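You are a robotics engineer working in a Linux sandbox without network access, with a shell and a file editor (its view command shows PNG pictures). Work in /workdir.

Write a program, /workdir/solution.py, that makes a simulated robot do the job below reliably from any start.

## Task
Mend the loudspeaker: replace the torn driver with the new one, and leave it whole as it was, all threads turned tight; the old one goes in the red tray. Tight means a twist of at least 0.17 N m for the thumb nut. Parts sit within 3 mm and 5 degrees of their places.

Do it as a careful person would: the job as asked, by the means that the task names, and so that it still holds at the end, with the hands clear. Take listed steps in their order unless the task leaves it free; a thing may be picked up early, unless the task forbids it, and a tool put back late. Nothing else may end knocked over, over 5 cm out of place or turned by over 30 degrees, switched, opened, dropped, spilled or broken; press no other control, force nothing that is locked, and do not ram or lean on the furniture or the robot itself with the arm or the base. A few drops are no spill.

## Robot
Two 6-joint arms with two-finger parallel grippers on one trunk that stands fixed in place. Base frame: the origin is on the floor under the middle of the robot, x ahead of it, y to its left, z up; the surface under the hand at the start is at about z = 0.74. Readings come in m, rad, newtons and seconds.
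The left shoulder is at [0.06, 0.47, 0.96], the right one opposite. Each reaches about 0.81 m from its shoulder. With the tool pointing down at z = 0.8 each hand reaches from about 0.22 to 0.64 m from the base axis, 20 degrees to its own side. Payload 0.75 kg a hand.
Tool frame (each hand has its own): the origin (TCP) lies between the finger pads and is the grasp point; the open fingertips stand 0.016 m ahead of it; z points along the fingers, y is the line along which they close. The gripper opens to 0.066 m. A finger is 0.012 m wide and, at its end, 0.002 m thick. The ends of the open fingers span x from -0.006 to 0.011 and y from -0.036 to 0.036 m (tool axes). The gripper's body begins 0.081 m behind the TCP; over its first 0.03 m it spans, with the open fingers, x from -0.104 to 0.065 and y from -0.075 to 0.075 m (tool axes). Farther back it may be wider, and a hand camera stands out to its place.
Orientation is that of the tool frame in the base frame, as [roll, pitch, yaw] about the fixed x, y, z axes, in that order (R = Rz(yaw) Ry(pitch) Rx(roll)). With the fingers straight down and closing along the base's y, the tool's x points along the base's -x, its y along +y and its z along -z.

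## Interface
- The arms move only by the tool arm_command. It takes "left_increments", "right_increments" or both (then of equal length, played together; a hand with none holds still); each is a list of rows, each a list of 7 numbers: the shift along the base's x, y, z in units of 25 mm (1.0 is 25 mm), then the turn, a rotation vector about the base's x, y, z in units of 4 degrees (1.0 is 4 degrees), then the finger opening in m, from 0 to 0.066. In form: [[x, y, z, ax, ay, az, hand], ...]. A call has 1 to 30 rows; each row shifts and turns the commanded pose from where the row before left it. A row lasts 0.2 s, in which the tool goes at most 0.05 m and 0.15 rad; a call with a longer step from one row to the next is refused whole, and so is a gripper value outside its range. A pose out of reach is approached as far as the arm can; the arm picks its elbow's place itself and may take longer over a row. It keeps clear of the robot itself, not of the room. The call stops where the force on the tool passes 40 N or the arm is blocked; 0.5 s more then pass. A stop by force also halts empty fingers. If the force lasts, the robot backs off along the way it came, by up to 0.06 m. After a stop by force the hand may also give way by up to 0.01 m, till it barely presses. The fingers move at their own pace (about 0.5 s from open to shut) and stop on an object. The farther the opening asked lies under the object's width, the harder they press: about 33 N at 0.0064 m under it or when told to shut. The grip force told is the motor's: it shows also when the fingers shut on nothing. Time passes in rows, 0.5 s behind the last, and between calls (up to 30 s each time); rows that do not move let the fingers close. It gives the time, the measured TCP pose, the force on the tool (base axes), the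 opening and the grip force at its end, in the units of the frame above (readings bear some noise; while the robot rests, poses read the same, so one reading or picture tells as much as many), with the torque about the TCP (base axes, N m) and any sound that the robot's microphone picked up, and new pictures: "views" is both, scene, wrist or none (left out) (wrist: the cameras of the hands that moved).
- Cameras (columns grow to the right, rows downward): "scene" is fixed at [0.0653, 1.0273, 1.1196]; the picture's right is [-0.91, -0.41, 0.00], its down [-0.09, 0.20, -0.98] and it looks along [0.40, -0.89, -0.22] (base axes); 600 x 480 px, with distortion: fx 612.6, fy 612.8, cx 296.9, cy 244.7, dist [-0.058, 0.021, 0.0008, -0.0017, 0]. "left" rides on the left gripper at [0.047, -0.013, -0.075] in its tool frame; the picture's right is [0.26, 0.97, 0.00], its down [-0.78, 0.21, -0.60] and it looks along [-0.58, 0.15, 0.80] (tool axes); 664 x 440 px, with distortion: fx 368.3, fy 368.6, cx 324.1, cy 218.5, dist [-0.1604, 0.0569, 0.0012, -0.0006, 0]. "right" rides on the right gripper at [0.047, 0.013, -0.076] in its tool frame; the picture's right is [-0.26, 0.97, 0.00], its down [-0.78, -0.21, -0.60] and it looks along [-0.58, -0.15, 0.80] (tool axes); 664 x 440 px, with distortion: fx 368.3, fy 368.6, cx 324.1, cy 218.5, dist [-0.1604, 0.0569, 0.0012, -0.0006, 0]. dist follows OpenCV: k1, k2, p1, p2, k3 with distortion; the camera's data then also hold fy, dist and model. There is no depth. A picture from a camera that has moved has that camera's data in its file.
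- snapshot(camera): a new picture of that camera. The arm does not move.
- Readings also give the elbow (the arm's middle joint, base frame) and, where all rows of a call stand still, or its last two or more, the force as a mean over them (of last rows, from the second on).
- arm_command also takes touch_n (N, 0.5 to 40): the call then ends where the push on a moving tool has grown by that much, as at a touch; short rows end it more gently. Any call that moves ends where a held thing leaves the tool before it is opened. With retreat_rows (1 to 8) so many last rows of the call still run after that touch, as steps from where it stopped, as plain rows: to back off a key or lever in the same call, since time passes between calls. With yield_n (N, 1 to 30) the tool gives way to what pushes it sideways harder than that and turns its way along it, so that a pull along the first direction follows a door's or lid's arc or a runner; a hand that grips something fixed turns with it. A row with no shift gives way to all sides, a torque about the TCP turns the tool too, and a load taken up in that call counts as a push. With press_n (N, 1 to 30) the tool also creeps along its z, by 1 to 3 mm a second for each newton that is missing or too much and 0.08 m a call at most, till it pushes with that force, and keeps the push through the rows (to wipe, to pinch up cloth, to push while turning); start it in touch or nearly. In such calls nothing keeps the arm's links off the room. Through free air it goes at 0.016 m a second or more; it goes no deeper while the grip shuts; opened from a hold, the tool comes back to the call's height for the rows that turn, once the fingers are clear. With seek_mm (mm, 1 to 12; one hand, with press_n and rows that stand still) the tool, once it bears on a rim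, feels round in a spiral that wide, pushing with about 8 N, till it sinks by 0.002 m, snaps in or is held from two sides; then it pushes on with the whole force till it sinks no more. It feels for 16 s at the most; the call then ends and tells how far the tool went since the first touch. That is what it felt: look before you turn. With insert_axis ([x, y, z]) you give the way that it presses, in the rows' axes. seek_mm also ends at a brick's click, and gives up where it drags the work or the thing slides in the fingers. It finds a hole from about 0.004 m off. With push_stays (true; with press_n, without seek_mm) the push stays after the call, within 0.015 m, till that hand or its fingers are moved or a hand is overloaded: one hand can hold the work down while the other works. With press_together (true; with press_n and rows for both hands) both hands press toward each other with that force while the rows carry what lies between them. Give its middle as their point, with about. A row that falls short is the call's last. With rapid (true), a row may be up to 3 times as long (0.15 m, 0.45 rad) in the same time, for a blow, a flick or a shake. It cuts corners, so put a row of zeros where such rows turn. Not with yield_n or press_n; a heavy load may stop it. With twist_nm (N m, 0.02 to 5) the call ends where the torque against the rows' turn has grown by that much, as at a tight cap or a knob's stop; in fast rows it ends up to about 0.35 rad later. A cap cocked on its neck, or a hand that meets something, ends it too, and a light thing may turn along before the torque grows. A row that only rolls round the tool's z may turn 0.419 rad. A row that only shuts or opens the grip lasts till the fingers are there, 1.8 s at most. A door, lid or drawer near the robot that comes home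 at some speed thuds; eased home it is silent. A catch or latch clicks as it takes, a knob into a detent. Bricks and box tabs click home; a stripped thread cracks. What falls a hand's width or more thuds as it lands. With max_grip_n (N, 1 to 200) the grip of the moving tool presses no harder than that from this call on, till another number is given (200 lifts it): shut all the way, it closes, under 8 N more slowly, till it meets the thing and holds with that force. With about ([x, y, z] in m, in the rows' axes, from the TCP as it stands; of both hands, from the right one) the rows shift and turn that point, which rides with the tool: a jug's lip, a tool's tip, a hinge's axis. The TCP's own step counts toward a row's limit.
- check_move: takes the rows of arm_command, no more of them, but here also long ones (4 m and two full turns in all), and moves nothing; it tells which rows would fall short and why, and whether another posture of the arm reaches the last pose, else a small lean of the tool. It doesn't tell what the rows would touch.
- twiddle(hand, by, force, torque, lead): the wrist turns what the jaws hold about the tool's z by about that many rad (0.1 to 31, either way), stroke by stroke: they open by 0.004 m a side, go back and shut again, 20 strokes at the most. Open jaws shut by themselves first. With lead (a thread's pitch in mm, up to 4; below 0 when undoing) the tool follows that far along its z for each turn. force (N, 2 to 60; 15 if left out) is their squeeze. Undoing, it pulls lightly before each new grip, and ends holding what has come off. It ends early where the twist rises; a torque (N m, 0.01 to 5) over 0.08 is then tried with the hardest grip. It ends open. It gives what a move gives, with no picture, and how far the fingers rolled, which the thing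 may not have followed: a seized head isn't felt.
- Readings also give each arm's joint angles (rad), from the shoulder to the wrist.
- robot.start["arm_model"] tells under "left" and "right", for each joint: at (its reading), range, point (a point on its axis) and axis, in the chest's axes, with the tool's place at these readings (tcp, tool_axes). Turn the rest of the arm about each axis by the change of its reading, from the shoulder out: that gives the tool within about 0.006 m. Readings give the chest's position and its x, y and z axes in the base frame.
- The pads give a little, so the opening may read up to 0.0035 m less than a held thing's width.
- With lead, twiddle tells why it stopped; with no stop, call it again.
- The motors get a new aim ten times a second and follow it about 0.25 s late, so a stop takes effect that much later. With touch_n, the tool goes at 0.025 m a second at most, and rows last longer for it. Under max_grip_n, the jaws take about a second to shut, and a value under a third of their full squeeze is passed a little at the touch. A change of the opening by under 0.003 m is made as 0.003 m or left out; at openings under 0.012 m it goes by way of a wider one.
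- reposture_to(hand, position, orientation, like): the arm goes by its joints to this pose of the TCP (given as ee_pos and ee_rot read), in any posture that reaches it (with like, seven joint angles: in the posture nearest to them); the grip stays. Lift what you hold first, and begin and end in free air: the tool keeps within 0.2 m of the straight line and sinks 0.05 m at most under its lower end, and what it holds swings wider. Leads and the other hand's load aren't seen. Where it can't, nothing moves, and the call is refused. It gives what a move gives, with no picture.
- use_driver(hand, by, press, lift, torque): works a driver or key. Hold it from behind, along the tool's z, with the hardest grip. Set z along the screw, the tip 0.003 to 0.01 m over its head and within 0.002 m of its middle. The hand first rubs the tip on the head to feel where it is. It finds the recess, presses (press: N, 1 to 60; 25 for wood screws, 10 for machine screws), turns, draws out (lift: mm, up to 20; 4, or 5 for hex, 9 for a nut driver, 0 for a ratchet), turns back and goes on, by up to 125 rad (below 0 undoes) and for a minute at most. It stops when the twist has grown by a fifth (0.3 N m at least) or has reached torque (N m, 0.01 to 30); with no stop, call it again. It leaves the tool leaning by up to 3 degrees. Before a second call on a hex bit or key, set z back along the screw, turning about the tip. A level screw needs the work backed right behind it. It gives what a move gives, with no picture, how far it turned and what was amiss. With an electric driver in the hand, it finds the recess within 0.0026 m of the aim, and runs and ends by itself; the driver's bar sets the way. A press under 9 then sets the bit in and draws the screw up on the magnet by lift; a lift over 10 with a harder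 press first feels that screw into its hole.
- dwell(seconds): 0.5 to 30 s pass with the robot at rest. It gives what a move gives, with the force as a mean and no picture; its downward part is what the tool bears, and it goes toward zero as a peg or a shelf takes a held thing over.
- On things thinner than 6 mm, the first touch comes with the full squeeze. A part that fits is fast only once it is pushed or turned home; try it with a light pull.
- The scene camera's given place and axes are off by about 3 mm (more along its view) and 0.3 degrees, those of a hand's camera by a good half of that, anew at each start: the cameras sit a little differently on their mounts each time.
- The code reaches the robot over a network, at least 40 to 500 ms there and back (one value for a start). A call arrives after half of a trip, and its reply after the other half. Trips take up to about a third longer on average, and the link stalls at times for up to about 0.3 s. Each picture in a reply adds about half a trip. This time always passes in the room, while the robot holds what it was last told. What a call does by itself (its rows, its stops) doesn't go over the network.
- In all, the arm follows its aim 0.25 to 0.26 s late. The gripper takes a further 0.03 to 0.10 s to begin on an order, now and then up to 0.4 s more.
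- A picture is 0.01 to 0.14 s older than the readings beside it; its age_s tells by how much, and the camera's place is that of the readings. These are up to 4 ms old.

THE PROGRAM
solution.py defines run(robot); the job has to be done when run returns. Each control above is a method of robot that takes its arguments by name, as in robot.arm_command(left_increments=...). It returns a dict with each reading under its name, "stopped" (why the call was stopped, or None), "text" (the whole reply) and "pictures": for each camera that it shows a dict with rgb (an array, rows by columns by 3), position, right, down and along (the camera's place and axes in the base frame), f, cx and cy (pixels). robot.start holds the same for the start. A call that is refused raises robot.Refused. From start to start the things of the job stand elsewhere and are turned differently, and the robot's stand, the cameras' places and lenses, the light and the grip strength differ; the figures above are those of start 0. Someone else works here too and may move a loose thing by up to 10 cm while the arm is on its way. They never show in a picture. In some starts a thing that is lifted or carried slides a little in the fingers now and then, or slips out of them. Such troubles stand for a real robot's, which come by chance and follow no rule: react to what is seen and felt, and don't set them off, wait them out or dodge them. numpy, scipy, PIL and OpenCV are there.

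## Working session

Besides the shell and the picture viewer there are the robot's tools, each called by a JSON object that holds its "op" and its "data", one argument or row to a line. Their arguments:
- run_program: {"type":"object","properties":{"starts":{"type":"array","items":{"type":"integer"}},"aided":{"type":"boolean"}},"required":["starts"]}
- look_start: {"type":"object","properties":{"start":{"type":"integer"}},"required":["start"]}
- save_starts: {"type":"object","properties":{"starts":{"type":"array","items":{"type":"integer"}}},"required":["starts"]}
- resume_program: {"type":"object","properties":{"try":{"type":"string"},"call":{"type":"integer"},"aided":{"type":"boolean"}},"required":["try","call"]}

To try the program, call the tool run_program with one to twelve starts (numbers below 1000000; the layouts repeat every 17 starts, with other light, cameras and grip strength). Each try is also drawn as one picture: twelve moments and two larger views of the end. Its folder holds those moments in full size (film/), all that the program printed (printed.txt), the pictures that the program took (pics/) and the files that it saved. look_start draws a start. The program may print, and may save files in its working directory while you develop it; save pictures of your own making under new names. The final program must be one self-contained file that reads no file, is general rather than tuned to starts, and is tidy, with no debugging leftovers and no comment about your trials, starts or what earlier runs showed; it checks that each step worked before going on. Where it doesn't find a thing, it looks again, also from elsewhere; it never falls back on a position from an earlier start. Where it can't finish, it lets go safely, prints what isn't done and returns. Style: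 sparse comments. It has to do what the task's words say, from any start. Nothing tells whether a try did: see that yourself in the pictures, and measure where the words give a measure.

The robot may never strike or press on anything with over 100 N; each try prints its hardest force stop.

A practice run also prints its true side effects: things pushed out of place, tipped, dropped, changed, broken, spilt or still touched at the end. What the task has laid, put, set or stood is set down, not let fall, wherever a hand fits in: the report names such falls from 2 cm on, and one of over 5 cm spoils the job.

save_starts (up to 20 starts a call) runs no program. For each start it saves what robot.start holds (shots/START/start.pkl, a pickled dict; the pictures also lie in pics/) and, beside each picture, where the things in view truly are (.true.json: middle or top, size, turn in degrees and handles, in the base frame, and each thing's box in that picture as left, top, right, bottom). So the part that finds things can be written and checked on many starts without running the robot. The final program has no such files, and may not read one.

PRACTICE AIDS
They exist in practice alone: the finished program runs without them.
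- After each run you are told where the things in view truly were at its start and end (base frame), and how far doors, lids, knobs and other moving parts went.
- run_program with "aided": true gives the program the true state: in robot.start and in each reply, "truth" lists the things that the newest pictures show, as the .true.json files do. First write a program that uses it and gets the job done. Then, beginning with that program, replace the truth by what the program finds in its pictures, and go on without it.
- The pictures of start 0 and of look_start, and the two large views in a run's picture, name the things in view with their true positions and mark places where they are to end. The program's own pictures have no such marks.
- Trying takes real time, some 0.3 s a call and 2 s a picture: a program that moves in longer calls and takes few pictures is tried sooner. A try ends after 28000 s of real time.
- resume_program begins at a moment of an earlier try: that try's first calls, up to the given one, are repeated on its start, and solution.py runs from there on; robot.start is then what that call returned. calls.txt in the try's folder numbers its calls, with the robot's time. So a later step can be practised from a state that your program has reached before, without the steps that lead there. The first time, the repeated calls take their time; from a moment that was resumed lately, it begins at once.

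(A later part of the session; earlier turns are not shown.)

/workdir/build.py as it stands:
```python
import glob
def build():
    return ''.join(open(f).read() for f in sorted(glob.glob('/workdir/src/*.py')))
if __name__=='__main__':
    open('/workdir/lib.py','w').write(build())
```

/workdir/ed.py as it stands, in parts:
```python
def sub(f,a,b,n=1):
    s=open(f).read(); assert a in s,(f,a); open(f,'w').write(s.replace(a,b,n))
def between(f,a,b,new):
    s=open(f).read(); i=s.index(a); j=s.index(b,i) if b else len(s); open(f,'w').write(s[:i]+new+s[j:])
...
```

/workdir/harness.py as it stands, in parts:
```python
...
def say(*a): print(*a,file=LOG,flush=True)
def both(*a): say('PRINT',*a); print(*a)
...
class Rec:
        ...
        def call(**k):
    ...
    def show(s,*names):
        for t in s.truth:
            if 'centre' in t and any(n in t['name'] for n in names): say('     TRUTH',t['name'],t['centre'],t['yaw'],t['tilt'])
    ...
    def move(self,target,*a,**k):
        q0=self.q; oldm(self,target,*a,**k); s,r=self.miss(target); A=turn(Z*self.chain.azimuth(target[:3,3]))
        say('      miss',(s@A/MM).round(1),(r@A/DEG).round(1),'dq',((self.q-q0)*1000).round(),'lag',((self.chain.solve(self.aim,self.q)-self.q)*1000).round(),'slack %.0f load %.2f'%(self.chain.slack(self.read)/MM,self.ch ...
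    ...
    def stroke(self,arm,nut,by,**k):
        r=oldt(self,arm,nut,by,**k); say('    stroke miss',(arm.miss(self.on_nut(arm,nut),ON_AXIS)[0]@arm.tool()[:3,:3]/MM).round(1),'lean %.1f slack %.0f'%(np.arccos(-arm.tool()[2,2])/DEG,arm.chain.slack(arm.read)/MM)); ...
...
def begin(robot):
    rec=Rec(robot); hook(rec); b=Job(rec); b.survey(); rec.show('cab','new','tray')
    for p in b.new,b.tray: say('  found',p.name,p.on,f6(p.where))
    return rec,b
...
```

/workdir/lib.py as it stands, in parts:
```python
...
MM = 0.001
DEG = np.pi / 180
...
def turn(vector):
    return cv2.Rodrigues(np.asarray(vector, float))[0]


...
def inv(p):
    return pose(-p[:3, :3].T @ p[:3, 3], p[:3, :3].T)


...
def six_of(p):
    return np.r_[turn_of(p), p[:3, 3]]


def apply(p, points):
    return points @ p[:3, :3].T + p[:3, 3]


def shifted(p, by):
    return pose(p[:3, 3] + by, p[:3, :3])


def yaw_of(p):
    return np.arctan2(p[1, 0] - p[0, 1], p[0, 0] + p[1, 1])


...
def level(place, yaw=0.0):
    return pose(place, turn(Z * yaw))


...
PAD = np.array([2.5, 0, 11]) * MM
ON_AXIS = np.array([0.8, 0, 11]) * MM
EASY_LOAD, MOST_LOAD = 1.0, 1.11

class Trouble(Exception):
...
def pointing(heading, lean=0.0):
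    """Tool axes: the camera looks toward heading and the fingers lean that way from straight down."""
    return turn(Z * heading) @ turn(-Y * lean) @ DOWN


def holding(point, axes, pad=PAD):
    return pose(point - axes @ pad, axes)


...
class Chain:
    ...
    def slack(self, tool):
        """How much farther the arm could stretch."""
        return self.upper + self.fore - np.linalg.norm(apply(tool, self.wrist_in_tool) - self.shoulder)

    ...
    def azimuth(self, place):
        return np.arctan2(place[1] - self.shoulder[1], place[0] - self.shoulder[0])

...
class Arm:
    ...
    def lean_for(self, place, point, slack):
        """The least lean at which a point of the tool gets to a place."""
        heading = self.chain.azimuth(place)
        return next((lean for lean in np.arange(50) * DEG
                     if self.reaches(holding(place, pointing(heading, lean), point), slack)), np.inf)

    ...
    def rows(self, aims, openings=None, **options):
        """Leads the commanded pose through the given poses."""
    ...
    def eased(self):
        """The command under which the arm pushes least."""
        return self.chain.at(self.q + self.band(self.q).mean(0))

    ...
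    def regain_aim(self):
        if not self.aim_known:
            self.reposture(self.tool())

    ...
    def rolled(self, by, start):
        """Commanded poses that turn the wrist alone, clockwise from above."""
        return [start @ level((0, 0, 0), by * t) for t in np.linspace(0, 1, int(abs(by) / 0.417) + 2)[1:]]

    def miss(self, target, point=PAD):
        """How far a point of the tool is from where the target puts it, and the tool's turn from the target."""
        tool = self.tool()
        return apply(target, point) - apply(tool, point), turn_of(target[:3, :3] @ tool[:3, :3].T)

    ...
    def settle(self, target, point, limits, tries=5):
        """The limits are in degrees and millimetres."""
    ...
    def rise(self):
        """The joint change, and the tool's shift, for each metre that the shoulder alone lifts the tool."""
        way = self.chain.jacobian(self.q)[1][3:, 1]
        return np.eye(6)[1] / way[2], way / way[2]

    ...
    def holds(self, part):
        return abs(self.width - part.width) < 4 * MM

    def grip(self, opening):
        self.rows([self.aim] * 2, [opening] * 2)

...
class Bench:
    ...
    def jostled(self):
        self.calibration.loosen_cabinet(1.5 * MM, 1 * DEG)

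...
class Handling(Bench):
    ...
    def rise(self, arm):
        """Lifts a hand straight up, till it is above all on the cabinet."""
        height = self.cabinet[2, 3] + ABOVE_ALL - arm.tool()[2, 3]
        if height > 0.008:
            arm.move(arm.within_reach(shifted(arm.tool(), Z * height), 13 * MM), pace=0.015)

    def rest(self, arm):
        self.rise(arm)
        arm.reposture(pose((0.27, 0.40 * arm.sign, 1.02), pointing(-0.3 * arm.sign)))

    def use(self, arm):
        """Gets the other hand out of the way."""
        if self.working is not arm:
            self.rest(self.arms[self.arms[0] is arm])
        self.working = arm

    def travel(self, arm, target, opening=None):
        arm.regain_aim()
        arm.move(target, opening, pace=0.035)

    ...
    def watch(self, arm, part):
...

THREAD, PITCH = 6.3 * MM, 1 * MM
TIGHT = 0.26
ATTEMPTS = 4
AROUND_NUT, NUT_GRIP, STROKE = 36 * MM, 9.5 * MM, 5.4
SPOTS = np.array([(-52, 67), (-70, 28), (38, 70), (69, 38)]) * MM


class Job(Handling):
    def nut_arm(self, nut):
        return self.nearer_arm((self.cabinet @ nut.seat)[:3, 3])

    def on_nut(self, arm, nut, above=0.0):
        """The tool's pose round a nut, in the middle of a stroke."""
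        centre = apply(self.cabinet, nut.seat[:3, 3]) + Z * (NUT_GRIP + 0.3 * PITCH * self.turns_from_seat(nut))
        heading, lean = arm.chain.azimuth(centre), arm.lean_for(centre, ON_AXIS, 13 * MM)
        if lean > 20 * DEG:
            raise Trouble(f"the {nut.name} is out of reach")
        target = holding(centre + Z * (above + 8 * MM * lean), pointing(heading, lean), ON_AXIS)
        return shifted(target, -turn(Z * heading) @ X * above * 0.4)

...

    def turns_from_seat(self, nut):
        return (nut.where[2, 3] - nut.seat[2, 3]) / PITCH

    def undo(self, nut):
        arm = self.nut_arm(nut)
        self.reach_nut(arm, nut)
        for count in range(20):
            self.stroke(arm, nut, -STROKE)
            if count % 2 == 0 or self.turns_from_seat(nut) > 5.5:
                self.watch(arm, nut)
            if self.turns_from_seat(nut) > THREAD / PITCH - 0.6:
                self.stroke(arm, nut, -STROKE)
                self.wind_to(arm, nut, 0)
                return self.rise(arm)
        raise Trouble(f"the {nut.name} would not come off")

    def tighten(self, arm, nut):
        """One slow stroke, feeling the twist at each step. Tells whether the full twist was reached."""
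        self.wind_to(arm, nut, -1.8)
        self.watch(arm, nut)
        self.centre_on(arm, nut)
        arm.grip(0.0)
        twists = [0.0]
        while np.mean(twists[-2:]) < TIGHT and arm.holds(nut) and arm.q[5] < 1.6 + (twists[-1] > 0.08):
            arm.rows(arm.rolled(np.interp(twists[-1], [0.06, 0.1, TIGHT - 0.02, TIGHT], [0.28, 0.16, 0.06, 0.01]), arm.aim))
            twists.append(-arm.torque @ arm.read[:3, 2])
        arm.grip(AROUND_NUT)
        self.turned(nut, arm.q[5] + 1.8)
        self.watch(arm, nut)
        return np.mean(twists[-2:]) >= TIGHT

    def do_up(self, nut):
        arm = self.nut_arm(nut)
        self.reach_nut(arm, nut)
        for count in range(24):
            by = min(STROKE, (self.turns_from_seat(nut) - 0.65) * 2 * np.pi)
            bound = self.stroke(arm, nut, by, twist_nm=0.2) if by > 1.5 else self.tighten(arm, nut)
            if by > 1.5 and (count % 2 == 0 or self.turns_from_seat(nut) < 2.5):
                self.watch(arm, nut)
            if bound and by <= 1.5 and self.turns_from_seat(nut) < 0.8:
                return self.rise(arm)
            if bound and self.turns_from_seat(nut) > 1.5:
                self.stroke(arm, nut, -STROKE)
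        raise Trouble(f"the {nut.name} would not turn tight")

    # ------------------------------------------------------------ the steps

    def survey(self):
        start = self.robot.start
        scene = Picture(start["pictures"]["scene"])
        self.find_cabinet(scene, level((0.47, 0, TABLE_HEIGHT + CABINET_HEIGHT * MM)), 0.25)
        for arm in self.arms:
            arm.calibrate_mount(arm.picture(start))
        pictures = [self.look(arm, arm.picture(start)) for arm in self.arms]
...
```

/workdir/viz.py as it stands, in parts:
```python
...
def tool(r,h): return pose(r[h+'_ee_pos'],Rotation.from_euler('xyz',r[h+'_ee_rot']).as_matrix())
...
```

```bash
cd /workdir && cat src/e_bench.py; cat harness.py; cat v/sol_all.py; cat sb.sh ctx.sh stops.sh; cat ed.py
```

```text
# ---------------------------------------------------------------- what is where

TABLE_HEIGHT = 0.74
FIXED = spread(1e-3, 1e-3, 1e-3, 1e-3)
SEATED = spread(0.2, 0.7, 0.6, 0.2)
THREADED = spread(0.3, 0.1, 0.15, 0.6)
RESTING = spread(0.4, 2, 1.5, 0.4)
ON_TABLE = spread(0.8, 3, 4.5, 2.5)
SLID = spread(6, 6, 5, 6)
GRIPPED = np.diag(np.r_[np.array([1.2, 5, 1.5]) * DEG, np.array([1.5, 0.5, 1.5]) * MM] ** 2)


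class Part:
    """A loose part. Its pose is given in the frame of what carries it: "studs", "baffle", "table" or an arm."""

    def __init__(self, name, shape, seat=(0, 0, 0), hold=0, width=0, foot=0, holes=(0,), headings=None):
        self.name, self.shape = name, shape
        self.seat, self.hold, self.width = pose(np.array(seat) * MM), Z * hold * MM, width * MM
        self.foot, self.holes = foot * MM, np.outer(holes, Y) * MM
        self.round, self.headings = headings is None, np.array(headings or [0]) * DEG
        self.on, self.where = "studs", self.seat
        self.share = self.sought = 0.0

    @property
    def seen(self):
        return self.share > 0.4 and self.sought > 15


class Bench:
    """Keeps track of the cabinet and the parts through the hands' cameras."""

    def __init__(self, robot):
        self.robot = robot
        self.calibration = Calibration()
        self.arms = [Arm(robot, side, self.calibration) for side in ("left", "right")]
        self.cabinet_shape = cabinet_shape()
        studs = {"left": STUD_Y, "right": -STUD_Y}
        nut, sleeve, driver = nut_shape(), sleeve_shape(), driver_shape()
        self.nuts = [Part(k + " nut", nut, (0, y, 31), 8, 25) for k, y in studs.items()]
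        self.sleeves = [Part(k + " sleeve", sleeve, (0, y, 4), 12, 15) for k, y in studs.items()]
        ears = STUD_Y, -STUD_Y
        self.guard = Part("guard", guard_shape(), (0, 0, 26), 13, 31, 0, ears, [0])
        self.torn, self.new = (Part(k + " driver", driver, (0, 0, 0), 3, 20, DRIVER_FOOT, ears, headings)
                               for k, headings in (("torn", [0, 20, 30, 40, 50]), ("new", [10, 20, 30, 40])))
        self.tray = Part("red tray", tray_shape(), headings=[0])
        self.new.on = self.tray.on = "lost"
        self.parts = self.nuts + self.sleeves + [self.guard, self.torn, self.new, self.tray]
        self.cabinet_seen = False

    @property
    def cabinet(self):
        return self.calibration.cabinet()

    @property
    def table_height(self):
        return self.cabinet[2, 3] - CABINET_HEIGHT * MM

    def place_of(self, part):
        if isinstance(part.on, Arm):
            return part.on.tool() @ part.where
        return part.where if part.on in ("table", "lost") else self.cabinet @ part.where

    def jostled(self):
        self.calibration.loosen_cabinet(1.5 * MM, 1 * DEG)

    def look(self, arm, picture=None):
        """Takes a picture and corrects the calibration and the poses of all that it shows."""
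        picture = picture or arm.picture()
        calibration = self.calibration
        expected = calibration.expect(lambda state: inv(arm.camera(state)) @ calibration.cabinet(state))
        fit = Fit()
        fit.add("camera", arm.camera(), FIXED)
        fit.add("cabinet", *expected[:2], self.cabinet_shape, on="camera")
        for part in self.parts:
            place, yaw = part.where[:3, 3], yaw_of(part.where)
            if part.on is arm:
                moved = adjoint(inv(part.where) @ pose(PAD))
                fit.add(part.name, inv(arm.mount()) @ part.where, moved @ GRIPPED @ moved.T, part.shape, on="camera")
            elif part.on == "studs":
                fit.add(part.name, level([*part.seat[:2, 3], place[2]], yaw), THREADED if part in self.nuts else SEATED,
                        part.shape, on="cabinet")
            elif part.on == "baffle":
                fit.add(part.name, level([*place[:2], part.foot], yaw), RESTING, part.shape, on="cabinet")
            elif part.on == "table" and np.linalg.norm(place - arm.camera()[:3, 3]) < 0.33:
                fit.add(part.name, level(place, yaw), ON_TABLE, part.shape)
        fit.view(picture, "camera", fit.shapes)
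        fit.solve()
        self.cabinet_seen = fit.support["cabinet"][0] > 25 and fit.share("cabinet") > 0.35
        if self.cabinet_seen:
            calibration.learn(expected, fit.between("camera", "cabinet"), fit.doubt("camera", "cabinet"))
        for part in self.parts:
            part.share = part.sought = 0.0
            if part.name in fit.poses:
                part.share, part.sought = fit.share(part.name), fit.support[part.name][1]
                if part.seen and part.on in ("studs", "baffle"):
                    part.where = fit.between("cabinet", part.name)
                elif part.seen:
                    part.where = (arm.mount() if part.on is arm else arm.camera()) @ fit.between("camera", part.name)
        picture.camera = arm.camera()
        return picture

    def scene(self):
        return Picture(self.robot.snapshot(camera="scene")["pictures"]["scene"])

    def things(self, but=None):
        """The shapes and poses of all that is known, but one part."""
        return [(self.cabinet_shape, self.cabinet)] + [(part.shape, self.place_of(part)) for part in self.parts
                                                       if part is not but and part.on != "lost"]

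    def seek(self, picture, part, where, doubt):
        """Looks for a part about a pose. Gives how sure that is, from 0 to 1, and the pose that fits."""
        fit = Fit()
        fit.add("camera", picture.camera, FIXED)
        for number, (shape, place) in enumerate(self.things(but=part)):
            fit.add(number, place, FIXED, shape)
        fit.add(part.name, where, doubt, part.shape)
        fit.view(picture, "camera", [part.name])
        fit.solve()
        found, sought = fit.support[part.name]
        return found / (sought + 10), fit.poses[part.name]

    def put(self, part, on, where):
        """Notes what carries a part, and its pose in the base frame."""
        part.on, part.where = on, np.eye(4)
        part.where = inv(self.place_of(part)) @ where

    def find_cabinet(self, picture, middle, reach):
        """Finds the cabinet, with what stands on it, within that reach of a pose."""
        found = []
        for rough in sweep(picture, self.cabinet_shape, middle, reach, np.arange(-40, 50, 10) * DEG, [], 3):
            for yaw in yaw_of(rough), wrap(yaw_of(rough) + np.pi / 2, np.pi):
                fit = Fit()
                fit.add("camera", picture.camera, FIXED)
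                fit.add("cabinet", level(rough[:3, 3], yaw), spread(0.2, 4, 10, 2), self.cabinet_shape)
                for part in self.parts:
                    if part.on in ("studs", "baffle"):
                        fit.add(part.name, part.where, SEATED, part.shape, on="cabinet")
                fit.view(picture, "camera", fit.shapes)
                found.append((fit.solve(2), fit.share("cabinet"), fit.poses["cabinet"]))
        _, share, where = max(found, key=lambda f: f[0])
        if share < 0.3:
            raise Trouble("the loudspeaker is not to be seen")
        self.calibration.set_cabinet(level(np.r_[where[:2, 3], middle[2, 3]], yaw_of(where)), 6 * MM, 2 * MM, 1.5 * DEG)

    def find_tray(self, pictures):
        """Finds the tray by its colour, then by its edges in the first picture. Tells whether it is in a new place."""
        yaws, scores = match_rectangle(redness(pictures, self.table_height + 0.02), TRAY_SIZE)
        best = np.unravel_index(scores.argmax(), scores.shape)
        if scores[best] < 0.5:
            return False
        if self.tray.on == "table":
            near = np.linalg.norm(MAP - self.tray.where[:3, 3] * [1, 1, 0], axis=2) < 0.015
            if scores[:, near].max(initial=0) > scores[best] - 0.12:
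                return False
        starts = [level(MAP[best[1:]] + Z * self.table_height, yaws[best[0]] + more) for more in (0, np.pi / 2)]
        sure, where = max((self.seek(pictures[0], self.tray, start, spread(0.3, 5, 12, 2)) for start in starts),
                          key=lambda f: f[0])
        self.put(self.tray, "table", where if sure > 0.35 else starts[0])
        return True

    def spot(self, picture, part, near, reach):
        """Looks for an upright part on the studs, the baffle and the table. Tells whether it was found."""
        things, cabinet = self.things(but=part), self.cabinet
        planes = [("table", level([*near[:2], self.table_height + part.foot]), reach)]
        planes += [("baffle", cabinet, 0.085)] * part.round
        found = [(*self.seek(picture, part, cabinet @ part.seat, spread(1, 2, 1.5, 3)), "studs")]
        for on, middle, reach in planes:
            for where in sweep(picture, part.shape, middle, reach, [0] if part.round else [0, 1, 2], things, 3):
                if (np.abs(apply(inv(cabinet), where[:3, 3])[:2]).max() < 0.085) == (on == "baffle"):
                    for turned in sweep(picture, part.shape, where, 0, [0] if part.round else np.arange(36) * 5 * DEG, things, 1):
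                        found.append((*self.seek(picture, part, turned, spread(0.5, 4, 4, 2)), on))
        taken = [where[:3, 3] for shape, where in things if shape is part.shape]
        for sure, where, on in sorted(found, key=lambda f: -f[0]):
            if sure > 0.45 and all(np.linalg.norm(where[:3, 3] - place) > 0.6 * part.shape.size for place in taken):
                self.put(part, on, where)
                return True
        return False
import sys, pickle, time, os, traceback
sys.path.insert(0,'/workdir')
import lib
from viz import *
LOG=open('log.txt','w')
def say(*a): print(*a,file=LOG,flush=True)
def both(*a): say('PRINT',*a); print(*a)
lib.print=both
class Rec:
    """records the replies; pictures go to PNG"""
    def __init__(s,robot): s.r=robot; s.start=robot.start; s.Refused=robot.Refused; s.n=0; s.wall={}; s.t0=time.time(); s.f=open('rec.pkl','wb'); s.dump('start',{},robot.start); s.truth=robot.start.get('truth',[]); s.known={}
    def dump(s,name,k,r):
        r=dict(r); r['pictures']={c:dict(p,rgb=cv2.imencode('.png',p['rgb'])[1]) for c,p in r.get('pictures',{}).items()}
        pickle.dump((name,k,r),s.f); s.f.flush()
    def __getattr__(s,name):
        def call(**k):
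            t0=time.time(); r=getattr(s.r,name)(**k); s.wall[name]=s.wall.get(name,0)+time.time()-t0; s.n+=1; s.dump(name,k,r); s.last=r
            if r.get('truth'): s.truth=r['truth']
            h=k.get('hand') or next((x[:-11] for x in k if x.endswith('_increments')),None)
            if h and name!='check_move':
                opt={a:b for a,b in k.items() if not a.endswith('increments') and a not in('views','hand','position','orientation','like')}
                rows=np.array(k.get(h+'_increments',[[0]*7])); d=rows.sum(0)
                extra=[l for l in r['text'].split('\n') if not l.startswith(('time_s','left_','right_','chest','left joints','right joints','truth'))]
                say(f"  #{s.n} t{r['time_s']:.0f} {name[:4]} {h[0]} n{len(rows)} d{(d[:3]*25).round(1)} r{np.linalg.norm(d[3:6])*4:.0f} {opt or ''} -> {(np.array(r[h+'_ee_pos'])*1000).round(1)} F{np.round(r.get(h+'_mean force',r[h+'_ft_force']),1)} T{r[h+'_ft_torque']} w{r[h+'_gripper_width']*1000:.1f} g{r[h+'_grasp_force']:.0f}",*extra)
            return r
        return call
    def show(s,*names):
        for t in s.truth:
            if 'centre' in t and any(n in t['name'] for n in names): say('     TRUTH',t['name'],t['centre'],t['yaw'],t['tilt'])
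def hook(rec):
    os.makedirs('ov',exist_ok=True); old=lib.Bench.look; solve=lib.Fit.solve; last=[None]
    def keep(self,*a): last[0]=self; return solve(self,*a)
    lib.Fit.solve=keep
    def look(self,arm,*a,**k):
        c0=inv(arm.camera())@self.cabinet; t=time.time()
        p=old(self,arm,*a,**k); f=last[0]
        cv2.imwrite(f'ov/{rec.n:04d}.jpg',overlay(f,scale=1.5))
        say(f'  look #{rec.n} {arm.side[0]} {time.time()-t:.1f}s cab {f.share("cabinet"):.2f}/{f.support["cabinet"][1]:.0f} jump',f6(inv(c0)@inv(arm.camera())@self.cabinet),' '.join(f'{p.name[0]}{p.name.split()[-1][0]}:{p.share:.2f}/{p.sought:.0f}' for p in self.parts if p.sought>0),*[f'turns {self.turns_from_seat(p):.2f}' for p in self.nuts if p.on=='studs' and p.sought>100],*[f'\n      held {p.name} '+f6(p.where@pose(axes=DOWN))+' in cab '+f6(inv(self.cabinet)@self.place_of(p)) for p in self.parts if p.on is arm])
        return p
    lib.Bench.look=look
    oldk=lib.Bench.seek
    def seek(self,picture,part,where,doubt):
        r=oldk(self,picture,part,where,doubt); say(f'    seek #{rec.n}',part.name,'%.2f'%r[0],f6(r[1]),'moved',f6(inv(where)@r[1])); return r
    lib.Bench.seek=seek
    oldg=lib.Job.choose_grasp
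    def choose(self,arm,part,*a):
        t=time.time(); c,g,y=oldg(self,arm,part,*a)
        if g is not None:
            s=level(self.place_of(part)[:3,3],y)
            say(f'--- grasp {part.name} {arm.side} cost {c:.0f} lean {tilt_of(g@pose(axes=DOWN))/DEG:.0f} rel {heading_of(g)/DEG:.0f} heading {heading_of(s@g)/DEG:.0f} gap',round(self.clearance(part,s@g,part.width+.012)/MM,1),'slack %.0f load %.2f'%(arm.chain.slack(s@g)/MM,arm.chain.load(s@g,part.foot>0)),f'{time.time()-t:.1f}s')
        return c,g,y
    lib.Job.choose_grasp=choose
    olds=lib.Arm.sink
    def sink(self,target,point=PAD,*a,**k):
        say('    sink from',(self.miss(target,point)[0]/MM).round(1)); r=olds(self,target,point,*a,**k); say('    sink',r,(self.miss(target,point)[0]/MM).round(1)); return r
    lib.Arm.sink=sink
    oldm=lib.Arm.move
    def move(self,target,*a,**k):
        q0=self.q; oldm(self,target,*a,**k); s,r=self.miss(target); A=turn(Z*self.chain.azimuth(target[:3,3]))
        say('      miss',(s@A/MM).round(1),(r@A/DEG).round(1),'dq',((self.q-q0)*1000).round(),'lag',((self.chain.solve(self.aim,self.q)-self.q)*1000).round(),'slack %.0f load %.2f'%(self.chain.slack(self.read)/MM,self.chain.load(self.read,self.laden)))
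    lib.Arm.move=move
    oldc=lib.Arm.correct
    def correct(self,target,point,limits):
        q0=self.q; a0=self.chain.solve(self.aim,q0); e0=self.errors(target,point,[1]*6)[0]; oldc(self,target,point,limits); e=self.errors(target,point,[1]*6)[0]; a=self.chain.solve(self.aim,q0)
        say('      corr',e0.round(1),'>',e.round(1),'cmd',((a-a0)*1000).round(),'got',((self.q-q0)*1000).round(),'lag',((a-self.q)*1000).round())
    lib.Arm.correct=correct
    oldt=lib.Job.stroke
    def stroke(self,arm,nut,by,**k):
        r=oldt(self,arm,nut,by,**k); say('    stroke miss',(arm.miss(self.on_nut(arm,nut),ON_AXIS)[0]@arm.tool()[:3,:3]/MM).round(1),'lean %.1f slack %.0f'%(np.arccos(-arm.tool()[2,2])/DEG,arm.chain.slack(arm.read)/MM)); return r
    lib.Job.stroke=stroke
    oldr=lib.Job.recover
    def recover(self,part):
        try: oldr(self,part)
        finally: say('RECOVER',part.name,part.on if isinstance(part.on,str) else 'held',f6(self.place_of(part))); rec.show('cab',part.name.split()[-1])
    lib.Job.recover=recover
def checkpoint(rec,b,name):
    for o in [b]+b.arms: o.robot=None
    pickle.dump((rec.n,b),open(f'ck_{name}.pkl','wb'))
    for o in [b]+b.arms: o.robot=rec
    say(f'=== CHECKPOINT {name} at call {rec.n}, wall {time.time()-rec.t0:.0f}',{k:round(v) for k,v in rec.wall.items()})
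def resume(robot,path):
    rec=Rec(robot); hook(rec); rec.n,b=pickle.load(open('/workdir/runs/'+path,'rb'))
    for o in [b]+b.arms: o.robot=rec
    for a in b.arms:
        if a.side+'_ee_pos' in robot.start: assert np.abs(a.read[:3,3]-robot.start[a.side+'_ee_pos']).max()<.004,('wrong call; want',rec.n)
    import types; new=Job(types.SimpleNamespace(start=pickle.load(open('/workdir/shots/0/start.pkl','rb')))); b.cabinet_shape=new.cabinet_shape
    for p,q in zip(b.parts,new.parts):
        for k,v in vars(q).items():
            if k not in vars(p) or k in('shape','hold','width','foot','holes','headings'): setattr(p,k,v)
    for a,c in zip(b.arms,new.arms): a.chain.upper,a.chain.fore=c.chain.upper,c.chain.fore
    for k,v in vars(new).items():
        if k not in vars(b): setattr(b,k,v)
    return rec,b
def begin(robot):
    rec=Rec(robot); hook(rec); b=Job(rec); b.survey(); rec.show('cab','new','tray')
    for p in b.new,b.tray: say('  found',p.name,p.on,f6(p.where))
    return rec,b
def go(rec,b,first=0,last=99):
    for i,(step,part) in list(enumerate(b.steps()))[first:last+1]:
        say('=====',i,step.__name__,part.name)
        try: b.insist(step,part)
        except Trouble as t: both('TROUBLE in',i,step.__name__,part.name,t); rec.show('nut','cab','sleeve','guard','driver'); return
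        except Exception: both('CRASH',traceback.format_exc()); return
        rec.show('cab',part.name.split()[-1],*['tray']*(part is b.torn)); checkpoint(rec,b,str(i))
    for a in b.arms: b.rest(a)
    both('DONE')
def resume_any(robot,pattern):
    import glob
    def off(p):
        n,b=pickle.load(open(p,'rb'))
        return max(np.abs(a.read[:3,3]-robot.start[a.side+'_ee_pos']).max() for a in b.arms)+abs(max(a.reply['time_s'] for a in b.arms)-robot.start['time_s'])*1e-4
    best=min(glob.glob('/workdir/runs/'+pattern),key=off); say('resume',best)
    return resume(robot,best[len('/workdir/runs/'):])
import sys; sys.path.insert(0,'/workdir')
from harness import *
def run(robot): go(*begin(robot))
# usage: sb.sh NNN  summary of a batch
for d in /workdir/runs/$1_*/; do echo "$(basename $d): $(grep -a CHECKPOINT $d/log.txt | tail -1 | cut -d' ' -f3-8) $(grep -a -c stopped $d/log.txt) stops; t$(grep -ao ' t[0-9]* ' $d/log.txt | tail -1)"; grep -a "^PRINT" $d/log.txt | cut -c1-150 | sed 's/^PRINT/     /'; done
# usage: ctx.sh run pattern before after [nth]
f=/workdir/runs/$1/log.txt; n=$(grep -an "$2" $f | sed -n "${5:-1}p" | cut -d: -f1); a=$((n-$3)); [ $a -lt 1 ] && a=1
sed -n "$a,$((n+$4))p" $f | sed "s/ dq \[.*lag/ lag/; s/arm_ //; s/stops so far.*//; s/; the commanded.*//; s/ (\(left\|right\) hand)//; s/{'twist_nm': 0.12}//; s/ \(gg\|td\|nd\|ls\|rs\):[0-9./]*//g; s/jump \[[^|]*|/jump [/; s/  */ /g" | grep -av "seek\|TRUTH" | cut -c1-${W:-170}
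grep -a "stopped in\|out of reach" runs/$1_*/log.txt | grep -av PRINT | sed "s/runs.0.._start//; s/.log.txt: *//; s/ t[0-9]* arm_//; s/ d\[.*\] r[0-9]* //; s/{'twist_nm': 0.12}/T/; s/->.*\] w/ w/; s/stopped in//; s/(\(left\|right\) hand)//; s/; the comm.*//; s/the held thing left the tool/LEFT/; s/the torque grew by the amount asked/TORQ/; s/\(left\|right\) hand out of reach.*(row/OOR/; s/the arm is stretched; short by//; s/stops so.*//; s/  */ /g" | cut -c1-60 | paste -d'|' - - - 
def sub(f,a,b,n=1):
    s=open(f).read(); assert a in s,(f,a); open(f,'w').write(s.replace(a,b,n))
def between(f,a,b,new):
    s=open(f).read(); i=s.index(a); j=s.index(b,i) if b else len(s); open(f,'w').write(s[:i]+new+s[j:])
A,B,C,D,E,J=['src/'+n for n in('a_geom.py','b_shapes.py','c_vision.py','d_arm.py','e_bench.py','f_job.py')]
```

```bash
cd /workdir && cat src/a_geom.py src/b_shapes.py; sh sb.sh 034; ls runs | tail -30
```

```text
import cv2
import numpy as np
from scipy.spatial import ConvexHull
from scipy.spatial.transform import Rotation

MM = 0.001
DEG = np.pi / 180
X, Y, Z = np.eye(3)


# ---------------------------------------------------------------- rigid poses

def turn(vector):
    return cv2.Rodrigues(np.asarray(vector, float))[0]


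def turn_of(matrix):
    return Rotation.from_matrix(matrix[:3, :3]).as_rotvec()


def pose(place=(0, 0, 0), axes=None):
    result = np.eye(4)
    result[:3, 3] = place
    if axes is not None:
        result[:3, :3] = axes
    return result


def inv(p):
    return pose(-p[:3, :3].T @ p[:3, 3], p[:3, :3].T)


def nudge(six):
    return pose(six[3:], turn(six[:3]))


def six_of(p):
    return np.r_[turn_of(p), p[:3, 3]]


def apply(p, points):
    return points @ p[:3, :3].T + p[:3, 3]


def shifted(p, by):
    return pose(p[:3, 3] + by, p[:3, :3])


def yaw_of(p):
    return np.arctan2(p[1, 0] - p[0, 1], p[0, 0] + p[1, 1])


def tilt_of(p):
    return np.arccos(np.clip(p[2, 2], -1, 1))


def level(place, yaw=0.0):
    return pose(place, turn(Z * yaw))


def wrap(angle, period=2 * np.pi):
    return (angle + period / 2) % period - period / 2


def unit(v):
    return v / np.maximum(np.linalg.norm(v, axis=-1, keepdims=True), 1e-12)


def cross_matrix(v):
    return np.array([[0, -v[2], v[1]], [v[2], 0, -v[0]], [-v[1], v[0], 0]])


def adjoint(p):
    axes = p[:3, :3]
    return np.block([[axes, np.zeros((3, 3))], [cross_matrix(p[:3, 3]) @ axes, axes]])


def spread(tilt, yaw, side, height):
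    """Covariance of a pose in its own frame, from degrees and millimetres."""
    return np.diag(np.r_[np.array([tilt, tilt, yaw]) * DEG, np.array([side, side, height]) * MM] ** 2)


# ---------------------------------------------------------------- the parts' shapes (given in mm)

def scatter(count):
    return (np.arange(count) * 0.6180339887 + 0.31) % 1


class Shape:
    """Upright boxes and cylinders that hide things, and the edges that show in a picture."""

    STEP = 0.4

    def __init__(self, size):
        self.size = size * MM
        self.solids, self.walls, self.curves = [], [], []

    def curve(self, points, tangents, weight):
        self.curves.append(np.c_[points * MM, tangents, scatter(len(points)), np.full(len(points), weight)])

    def line(self, a, b, weight=1.0):
        a, b = np.array(a, float), np.array(b, float)
        length = np.linalg.norm(b - a)
        at = np.arange(0.5, length - 0.5, self.STEP)[:, None]
        self.curve(a + at * (b - a) / length, np.tile((b - a) / length, (len(at), 1)), weight)

    def circle(self, x, y, z, radius, weight=1.0):
        a = np.linspace(0, 2 * np.pi, int(2 * np.pi * radius / self.STEP), endpoint=False)
        c, s = np.cos(a), np.sin(a)
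        self.curve(np.c_[x + radius * c, y + radius * s, z + 0 * a], np.c_[-s, c, 0 * a], weight)

    def rectangle(self, x0, x1, y0, y1, z, weight=1.0):
        corners = [(x0, y0, z), (x1, y0, z), (x1, y1, z), (x0, y1, z)]
        for i in range(4):
            self.line(corners[i - 1], corners[i], weight)

    def box(self, x0, x1, y0, y1, z0, z1, hole=None, weight=1.0):
        self.solids.append((np.array([x0, x1, y0, y1]) * MM, z0 * MM, z1 * MM, hole and np.array(hole) * MM))
        if weight:
            self.rectangle(x0, x1, y0, y1, z0, weight)
            self.rectangle(x0, x1, y0, y1, z1, weight)
            for x, y in (x0, y0), (x1, y0), (x1, y1), (x0, y1):
                self.line((x, y, z0), (x, y, z1), weight)
            if hole:
                self.circle(*hole[:2], z0, hole[2], weight)
                self.circle(*hole[:2], z1, hole[2], weight)

    def tube(self, x, y, inner, outer, z0, z1, weight=1.0, ends=(True, True)):
        hole = np.array([x, y, inner]) * MM if inner else None
        self.solids.append((np.array([x, y, outer]) * MM, z0 * MM, z1 * MM, hole))
        if weight:
            self.walls.append((x * MM, y * MM, outer * MM, np.arange(z0 + 0.5, z1 - 0.5, self.STEP) * MM, weight))
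            for z, shown in zip((z0, z1), ends):
                for radius in inner, outer:
                    if radius and shown:
                        self.circle(x, y, z, radius, weight)

    def merge(self):
        """Drops the edges that lie where two solids join."""
        edges = np.vstack(self.curves)
        x, y, z = edges[:, :3].T
        gap = 0.05 * MM
        for base, z0, z1, hole in self.solids:
            inside = (z > z0 - gap) & (z < z1 + gap)
            if len(base) == 3:
                inside &= np.hypot(x - base[0], y - base[1]) < base[2] - gap
            else:
                inside &= (x > base[0] + gap) & (x < base[1] - gap) & (y > base[2] + gap) & (y < base[3] - gap)
            if hole is not None:
                inside &= np.hypot(x - hole[0], y - hole[1]) > hole[2] + gap
            edges[inside, 7] = 0
        self.curves = [edges[edges[:, 7] > 0]]

    def edges(self, eye):
        """Rows of point, tangent, rank and weight, with the outlines of the cylinders as seen from eye."""
        if len(self.curves) > 1:
            self.curves = [np.vstack(self.curves)]
        rows = list(self.curves)
        for x, y, radius, heights, weight in self.walls:
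            away = np.hypot(eye[0] - x, eye[1] - y)
            if away > 1.2 * radius:
                for side in -1, 1:
                    a = np.arctan2(eye[1] - y, eye[0] - x) + side * np.arccos(radius / away)
                    row = np.tile([x + radius * np.cos(a), y + radius * np.sin(a), 0, 0, 0, 1, 0, weight],
                                  (len(heights), 1))
                    row[:, 2], row[:, 6] = heights, scatter(len(heights))
                    rows.append(row)
        return np.vstack(rows)

    def hides(self, eye, points):
        ray = points - eye
        ray[np.abs(ray) < 1e-9] = 1e-9
        length = np.linalg.norm(ray, axis=1)
        flat = ray[:, 0] ** 2 + ray[:, 1] ** 2

        def slab(axis, low, high):
            a, b = (low - eye[axis]) / ray[:, axis], (high - eye[axis]) / ray[:, axis]
            return np.minimum(a, b), np.maximum(a, b)

        def disc(x, y, radius):
            middle = ((x - eye[0]) * ray[:, 0] + (y - eye[1]) * ray[:, 1]) / flat
            half = np.sqrt(np.maximum(middle ** 2 - ((x - eye[0]) ** 2 + (y - eye[1]) ** 2 - radius ** 2) / flat, 0))
            return middle - half, middle + half

        def both(a, b):
            return np.maximum(a[0], b[0]), np.minimum(a[1], b[1])

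        hidden = np.zeros(len(points), bool)
        for base, z0, z1, hole in self.solids:
            span = disc(*base) if len(base) == 3 else both(slab(0, *base[:2]), slab(1, *base[2:]))
            span = both(both(span, slab(2, z0, z1)), (0, 1))
            through = span[1] - span[0]
            if hole is not None:
                free = both(span, disc(*hole))
                through -= np.maximum(free[1] - free[0], 0)
            hidden |= through * length > 0.1 * MM
        return hidden

    def gap(self, points):
        """About how far the nearest of the points is from the solids."""
        x, y, z = points[np.linalg.norm(points[:, :2], axis=1) < self.size + 0.02].T
        least = 0.02
        for base, z0, z1, hole in self.solids:
            if len(base) == 3:
                away = np.hypot(x - base[0], y - base[1]) - base[2]
            else:
                away = np.max([base[0] - x, x - base[1], base[2] - y, y - base[3]], axis=0)
            if hole is not None:
                away = np.maximum(away, hole[2] - np.hypot(x - hole[0], y - hole[1]))
            least = np.max([away, z0 - z, z - z1], axis=0).min(initial=least)
        return least


STUD_Y, STUD_TOP = 67, 43.5
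CABINET_HEIGHT = 110
DRIVER_FOOT = 48


def cabinet_shape():
    """Origin in the middle of the baffle, the studs along y, the label toward -x."""
    s = Shape(130)
    s.box(-85, 85, -85, 85, -CABINET_HEIGHT, 0, hole=(0, 0, 47), weight=0)
    s.rectangle(-85, 85, -85, 85, 0)
    s.rectangle(-85, 85, -85, 85, -8.5, 0.3)
    s.rectangle(-85, 85, -85, 85, -CABINET_HEIGHT, 0.3)
    s.rectangle(-78.8, -67.5, -25.5, 25.5, 0.4)
    for a in -1, 1:
        s.tube(0, a * STUD_Y, 0, 3, 0, 42.5, ends=(True, False))
        s.circle(0, a * STUD_Y, 43.8, 2)
        for b in -1, 1:
            s.circle(77 * a, 77 * b, 0.3, 1.8)
            s.line((85 * a, 85 * b, 0), (85 * a, 85 * b, -CABINET_HEIGHT), 0.5)
    return s


def driver_shape():
    """Origin in the middle of the flange's underside, the ears along y."""
    s = Shape(80)
    s.tube(0, 0, 38, 56, 0.5, 4)
    s.box(-11, 11, 50, 77.3, 0.5, 4, hole=(0, STUD_Y, 4))
    s.box(-11, 11, -77.3, -50, 0.5, 4, hole=(0, -STUD_Y, 4))
    s.merge()
    s.circle(0, 0, 4.2, 45)
    s.tube(0, 0, 0, 10.1, -16, 12, ends=(False, True))
    s.tube(0, 0, 0, 6, 12, 17, weight=0)
    s.circle(0, 0, 20.5, 3)
    return s


def guard_shape():
    """Origin in the middle of the ring's underside, the ears along y."""
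    s = Shape(80)
    s.tube(0, 0, 50, 56, 0.5, 5)
    s.box(-11, 11, 53, 77.3, 0.5, 5, hole=(0, STUD_Y, 4))
    s.box(-11, 11, -77.3, -53, 0.5, 5, hole=(0, -STUD_Y, 4))
    s.merge()
    for x, half in (-28, 41), (0, 50), (28, 41):
        s.box(x - 1.5, x + 1.5, -half, half, 1, 4.5)
    s.box(-6, 6, -15, 15, 4, 17.6, weight=0)
    s.rectangle(-6, 6, -15, 15, 17.6)
    return s


def sleeve_shape():
    s = Shape(25)
    s.tube(0, 0, 3.5, 7.55, 0, 22)
    return s


def nut_shape():
    s = Shape(20)
    s.tube(0, 0, 3.3, 12.4, 13.5, 14, ends=(False, True))
    s.tube(0, 0, 3.3, 12.8, 4.7, 13.5, ends=(True, False))
    s.tube(0, 0, 3.3, 7, 0, 4.7, weight=0)
    return s


TRAY_SIZE, TRAY_FLOOR = np.array([200, 170]) * MM, 5 * MM


def tray_shape():
    s = Shape(130)
    for x0, x1, y0, y1 in (-100, 100, -85, -78), (-100, 100, 78, 85), (-100, -93, -85, 85), (93, 100, -85, 85):
        s.box(x0, x1, y0, y1, 0, 28, weight=0)
    s.rectangle(-100, 100, -85, 85, 28)
    s.rectangle(-100, 100, -85, 85, 0)
    s.rectangle(-93, 93, -78, 78, 28, 0.3)
    s.rectangle(-93, 93, -78, 78, 5, 0.5)
    return s


FINGERTIP = 16 * MM
FINGER_HULLS = [
    [(8.3, 0, 16), (8.3, 1.7, 16), (-1, 0, 16), (20.7, 29.5, -46), (20.7, 0, -46), (-30, 7.8, -62), (0, 30, -62)],
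    [(26.5, 3.5, -46), (26.5, 23, -46), (27.5, 3.5, -54), (27.5, 23, -54), (15, 3.5, -64), (15, 23, -64)],
]


def fingers_shape(opening):
    """The fingers' outlines, in the tool's frame."""
    s = Shape(60)
    half = opening / MM / 2
    for side in -1, 1:
        s.line((8.5, side * (half + 2.1), 15), (15.9, side * (half + 18.7), -22))
        s.line((7.8, side * half, 16), (-0.5, side * half, 16), 3.0)
        s.line((-1.7, side * (half + 0.2), 14), (-19.5, side * (half + 5), -34))
    return s


def finger_corners(opening):
    return [(np.array(hull) * MM + Y * opening / 2) * [1, side, 1] for hull in FINGER_HULLS for side in (1, -1)]


def finger_points(opening):
    """For each convex piece of the fingers, points that fill it."""
    return [np.unique(np.linspace(corners[:, None], corners[None], 14).reshape(-1, 3).round(5), axis=0)
            for corners in finger_corners(opening)]


def hand_points(opening):
    body = np.mgrid[-104:66:6.5, -75:76:6, -111:-80:30].reshape(3, -1).T
    camera = np.mgrid[30:66:5, -35:36:5, -68:-67].reshape(3, -1).T
    return np.vstack(finger_points(opening) + [body * MM, camera * MM])
034_start1: 10 at call 441, wall 1123 9 stops; t t863 
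      Trying again, as the fingers are off the right nut
      Trying again, as the fingers are off the left nut
      Trying again, as the fingers are off the left nut
      Trying again, as the fingers are off the left nut
      TROUBLE in 11 screw_on left nut the fingers are off the left nut
034_start10: 11 at call 570, wall 1694 6 stops; t t974 
      Trying again, as the fingers are off the right nut
      Trying again, as the fingers are off the right nut
      Trying again, as the right arm fell short: out of reach
      DONE
034_start11: 9 at call 310, wall 925 1 stops; t t732 
      Trying again, as the right nut is not where it should be
      Trying again, as the right nut is not to be found
      Trying again, as the right nut is not to be found
      TROUBLE in 10 screw_on right nut the right nut is not to be found
034_start13: 11 at call 489, wall 1486 2 stops; t t911 
      Trying again, as the right arm fell short: stopped in row 5 (right hand): the held thing left the tool; the commanded pose is now the measured o
      DONE
034_start14: 9 at call 330, wall 858 1 stops; t t755 
      Trying again, as the new driver is not where it should be
      Trying again, as the fingers are off the right nut
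      Trying again, as the right nut is not where it should be
      Trying again, as the right nut is not where it should be
      TROUBLE in 10 screw_on right nut the right nut is not where it should be
034_start15: 0 at call 54, wall 229 4 stops; t t291 
      Trying again, as the fingers are off the left nut
      Trying again, as the right nut is not where it should be
      Trying again, as the fingers are off the right nut
      Trying again, as the fingers are off the right nut
      TROUBLE in 1 take_off_nut right nut the fingers are off the right nut
034_start16: 9 at call 301, wall 769 4 stops; t t666 
      Trying again, as the right nut is not where it should be
      Trying again, as the fingers are off the right nut
      Trying again, as the right nut is not where it should be
      TROUBLE in 10 screw_on right nut the right nut is not to be found
034_start3: 9 at call 432, wall 1127 9 stops; t t994 
      Trying again, as the fingers are off the left nut
      Trying again, as the fingers are off the left nut
      Trying again, as the fingers are off the left nut
      Trying again, as the new driver is not where it should be
      Trying again, as the right arm fell short: stopped in row 11 (right hand): the held thing left the tool; the commanded pose is now the measured 
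      Trying again, as the fingers are off the right nut
      Trying again, as the right nut is not to be found
      Trying again, as the right nut is not to be found
      TROUBLE in 10 screw_on right nut the right nut is not to be found
034_start4: 11 at call 591, wall 1545 4 stops; t t938 
      Trying again, as the fingers are off the left nut
      Trying again, as the fingers are off the left nut
      DONE
034_start6: 10 at call 424, wall 1123 9 stops; t t809 
      Trying again, as the fingers are off the left nut
      Trying again, as the right arm fell short: stopped in row 7 (right hand): the held thing left the tool; the commanded pose is now the measured o
      Trying again, as the left arm fell short: out of reach
      Trying again, as the fingers are off the left nut
      Trying again, as the fingers are off the left nut
      TROUBLE in 11 screw_on left nut the fingers are off the left nut
034_start8:  3 stops; t t107 
      Trying again, as the fingers are off the left nut
      Trying again, as the fingers are off the left nut
      Trying again, as the left nut is out of reach
      TROUBLE in 0 take_off_nut left nut the left nut is out of reach
034_start9: 11 at call 709, wall 1850 2 stops; t t978 
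      Trying again, as the new driver would not go over the studs
      Trying again, as the right arm fell short: out of reach
      Trying again, as the right arm fell short: out of reach
      DONE
024_start7
024_start8
024_start9
025_start0
026_start0
027_start1
028_start1
029_start1
030_start0
030_start1
030_start2
031_start0
032_start0
033_start1
034_start1
034_start10
034_start11
034_start13
034_start14
034_start15
034_start16
034_start3
034_start4
034_start6
034_start8
034_start9
035_start3
035_start8
036_start3
036_start8
```

View /workdir/start0/pics/000_left.png

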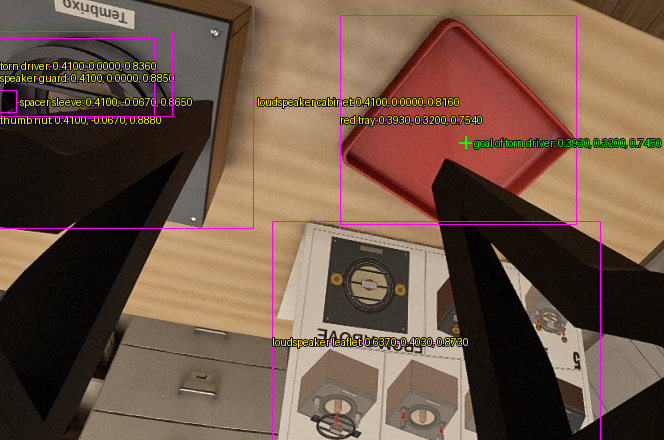

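```bash
cd /workdir && cp -r src src_034 && python3 - <<'E'
from ed import *
sub(D,"ON_AXIS = np.array([0.8, 0, 11]) * MM\n","")
between(J,"THREAD, PITCH =","SPOTS =",'''THREAD, PITCH = 6.3 * MM, 1 * MM
TIGHT = 0.26
ATTEMPTS = 4
AROUND_NUT, NUT_GRIP = 36 * MM, 11 * MM
ON_AXIS = np.array([1.6, 0, 11]) * MM
''')
between(J,"    def on_nut(","    # ------------------------------------------------------------ the steps",'''    def turns_from_seat(self, nut):
        return (nut.where[2, 3] - nut.seat[2, 3]) / PITCH

    def turned(self, nut, by):
        nut.where[2, 3] = np.clip(nut.where[2, 3] - by / (2 * np.pi) * PITCH, nut.seat[2, 3], nut.seat[2, 3] + THREAD)
        self.jostled()

    def on_nut(self, arm, nut, above=0.0):
        """The tool's pose round a nut, in the middle of a stroke."""
        centre = apply(self.cabinet, nut.seat[:3, 3]) + Z * (NUT_GRIP + 0.5 * PITCH * self.turns_from_seat(nut))
        heading, lean = arm.chain.azimuth(centre), arm.lean_for(centre, ON_AXIS, 18 * MM)
        if lean > 25 * DEG:
            raise Trouble(f"the {nut.name} is out of reach")
        target = holding(centre + Z * above, pointing(heading, lean), ON_AXIS)
        return shifted(target, -turn(Z * heading) @ X * above * 0.4)

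    def swing(self, arm, nut):
        """How far the wrist may roll either way: the pads of a leaning hand turn askew as it rolls."""
        lean = np.arccos(-self.on_nut(arm, nut)[2, 2].clip(-1, 1))
        return np.arcsin(min(5 * DEG / (lean + 1e-6), 0.86))

    def reach_nut(self, arm, nut):
        self.use(arm)
        if np.linalg.norm(arm.miss(self.on_nut(arm, nut))[0]) > 0.012:
            self.travel(arm, self.on_nut(arm, nut, 0.05), 0.04)
            self.watch(arm, nut)
            self.travel(arm, self.on_nut(arm, nut, 0.018))
            self.watch(arm, nut)
            arm.move(self.on_nut(arm, nut), pace=0.01)
            self.watch(arm, nut)

    def wind_to(self, arm, nut, angle):
        """Centres the open fingers on a nut, with the wrist rolled to that angle."""
        target = self.on_nut(arm, nut)
        if np.linalg.norm(arm.miss(target, ON_AXIS * Z)[0][:2]) > 7 * MM:
            raise Trouble(f"the fingers are off the {nut.name}")
        arm.regain_aim()
        if abs(angle - arm.q[5]) > 0.1:
            arm.rows(arm.rolled(angle - arm.q[5], arm.eased()))
        target = target @ level((0, 0, 0), yaw_of(inv(target) @ arm.tool()))
        arm.settle(target, ON_AXIS * Z, (3, 3, 5, 1.3, 1.3, 2), tries=4)

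    def spin(self, arm, nut, by):
        """Turns a nut toward that angle, clockwise, by as many strokes as fit in one call."""
        swing = self.swing(arm, nut)
        half = np.clip(by / 2, -swing, swing)
        self.wind_to(arm, nut, -half)
        start = arm.eased()
        there = arm.rolled(2 * half, start)
        aims = [start] * 2 + there + there[-1:] + arm.rolled(-2 * half, there[-1])
        shut = 0.0 if by < 0 and self.turns_from_seat(nut) < 0.4 else nut.width - 4 * MM
        openings = [AROUND_NUT] + [shut] * (1 + len(there)) + [AROUND_NUT] * (1 + len(there))
        count = min(30 // len(aims), round(by / half / 2))
        arm.rows(aims * count, openings * count)
        self.turned(nut, 2 * half * count)
        self.watch(arm, nut)

    def undo(self, nut):
        arm = self.nut_arm(nut)
        self.reach_nut(arm, nut)
        at_top = 0
        for _ in range(45):
            self.spin(arm, nut, -2 * np.pi)
            at_top += self.turns_from_seat(nut) > THREAD / PITCH - 0.5
            if at_top == 3:
                self.wind_to(arm, nut, 0)
                return self.rise(arm)
        raise Trouble(f"the {nut.name} would not come off")

    def tighten(self, arm, nut):
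        """One slow stroke, feeling the twist at each step. Tells whether the full twist was reached."""
        swing = self.swing(arm, nut)
        self.wind_to(arm, nut, -swing)
        arm.grip(0.0)
        twists = [0.0]
        while np.mean(twists[-2:]) < TIGHT and arm.holds(nut) and arm.q[5] < swing + 0.2 * (twists[-1] > 0.1):
            step = np.interp(twists[-1], [0.06, 0.1, TIGHT - 0.02, TIGHT], [0.25, 0.16, 0.06, 0.01])
            arm.rows(arm.rolled(step, arm.aim))
            twists.append(-arm.torque @ arm.read[:3, 2])
        arm.grip(AROUND_NUT)
        self.turned(nut, arm.q[5] + swing)
        self.watch(arm, nut)
        return np.mean(twists[-2:]) >= TIGHT

    def do_up(self, nut):
        arm = self.nut_arm(nut)
        self.reach_nut(arm, nut)
        for _ in range(50):
            left = self.turns_from_seat(nut) - 0.45
            if left > 0.1:
                self.spin(arm, nut, left * 2 * np.pi)
            elif self.tighten(arm, nut) and self.turns_from_seat(nut) < 0.8:
                return self.rise(arm)
        raise Trouble(f"the {nut.name} would not turn tight")

''')
between('harness.py',"    oldt=lib.Job.stroke","    oldr=lib.Job.recover",'''    oldt=lib.Job.spin
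    def spin(self,arm,nut,by):
        t=self.turns_from_seat(nut); c=self.cabinet; oldt(self,arm,nut,by); say('    spin %.2f -> %.2f miss'%(t,self.turns_from_seat(nut)),(arm.miss(self.on_nut(arm,nut),ON_AXIS*Z)[0]@turn(Z*arm.chain.azimuth(arm.read[:3,3]))/MM).round(1),'lean %.1f slack %.0f swing %.2f cab'%(np.arccos(-arm.tool()[2,2])/DEG,arm.chain.slack(arm.read)/MM,self.swing(arm,nut)),(six_of(inv(c)@self.cabinet)[[3,4,2]]/[MM,MM,DEG]).round(1))
    lib.Job.spin=spin
''')
E
python3 build.py && cat > solution.py <<'E'
import sys; sys.path.insert(0,'/workdir')
from harness import *
def run(robot):
    rec,b=begin(robot)
    try:
        for nut in b.nuts:
            say('===== undo',nut.name); b.undo(nut); rec.show('nut','cab')
            say('===== do_up',nut.name); b.do_up(nut); rec.show('nut','cab')
        both('DONE')
    except Trouble as t: both('TROUBLE',t)
    for a in b.arms: b.rest(a)
E
cp solution.py v/sol_nuts.py; cat viz.py | head -20
```

```text
from lib import *
import pickle
from mont import mont
np.set_printoptions(suppress=True,linewidth=200,precision=3)
def overlay(fit,k=0,scale=2,gamma=0.6,crop=None):
    pic,cam,_=fit.views[k]
    im=(255*(pic.rgb[:,:,::-1]/255.)**gamma).astype(np.uint8); 
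    cs,_=cv2.findContours(pic.covered,cv2.RETR_LIST,cv2.CHAIN_APPROX_NONE); im=im.copy(); cv2.drawContours(im,cs,-1,(255,100,0),1)
    im=cv2.resize(im,None,fx=scale,fy=scale,interpolation=cv2.INTER_CUBIC)
    for c,n,o in fit.outlines():
        if o.picture is not pic: continue
        o.search(3); m,a=o.misses(fit.between(c,n),1.0)
        for (u,v),g in zip(o.pixels,a):
            cv2.circle(im,(int(((u+.5)*scale-.5)*16),int(((v+.5)*scale-.5)*16)),12 if scale<3 else 18,(0,255,0) if g>0.25 else (0,0,255),-1,cv2.LINE_AA,4)
    if crop: im=im[int(crop[1]*scale):int(crop[3]*scale),int(crop[0]*scale):int(crop[2]*scale)]
    return im
def tool(r,h): return pose(r[h+'_ee_pos'],Rotation.from_euler('xyz',r[h+'_ee_rot']).as_matrix())
def f6(T): v=six_of(T); return '[%5.2f %5.2f %5.2f | %6.2f %6.2f %6.2f]'%(*(v[:3]/DEG),*(v[3:]/MM))
def heat(views,curve,A,B,occl=True):
    """views: (pic, part_in_camera, occluders); curve(a,b)->(points,tangents) in mm"""
```

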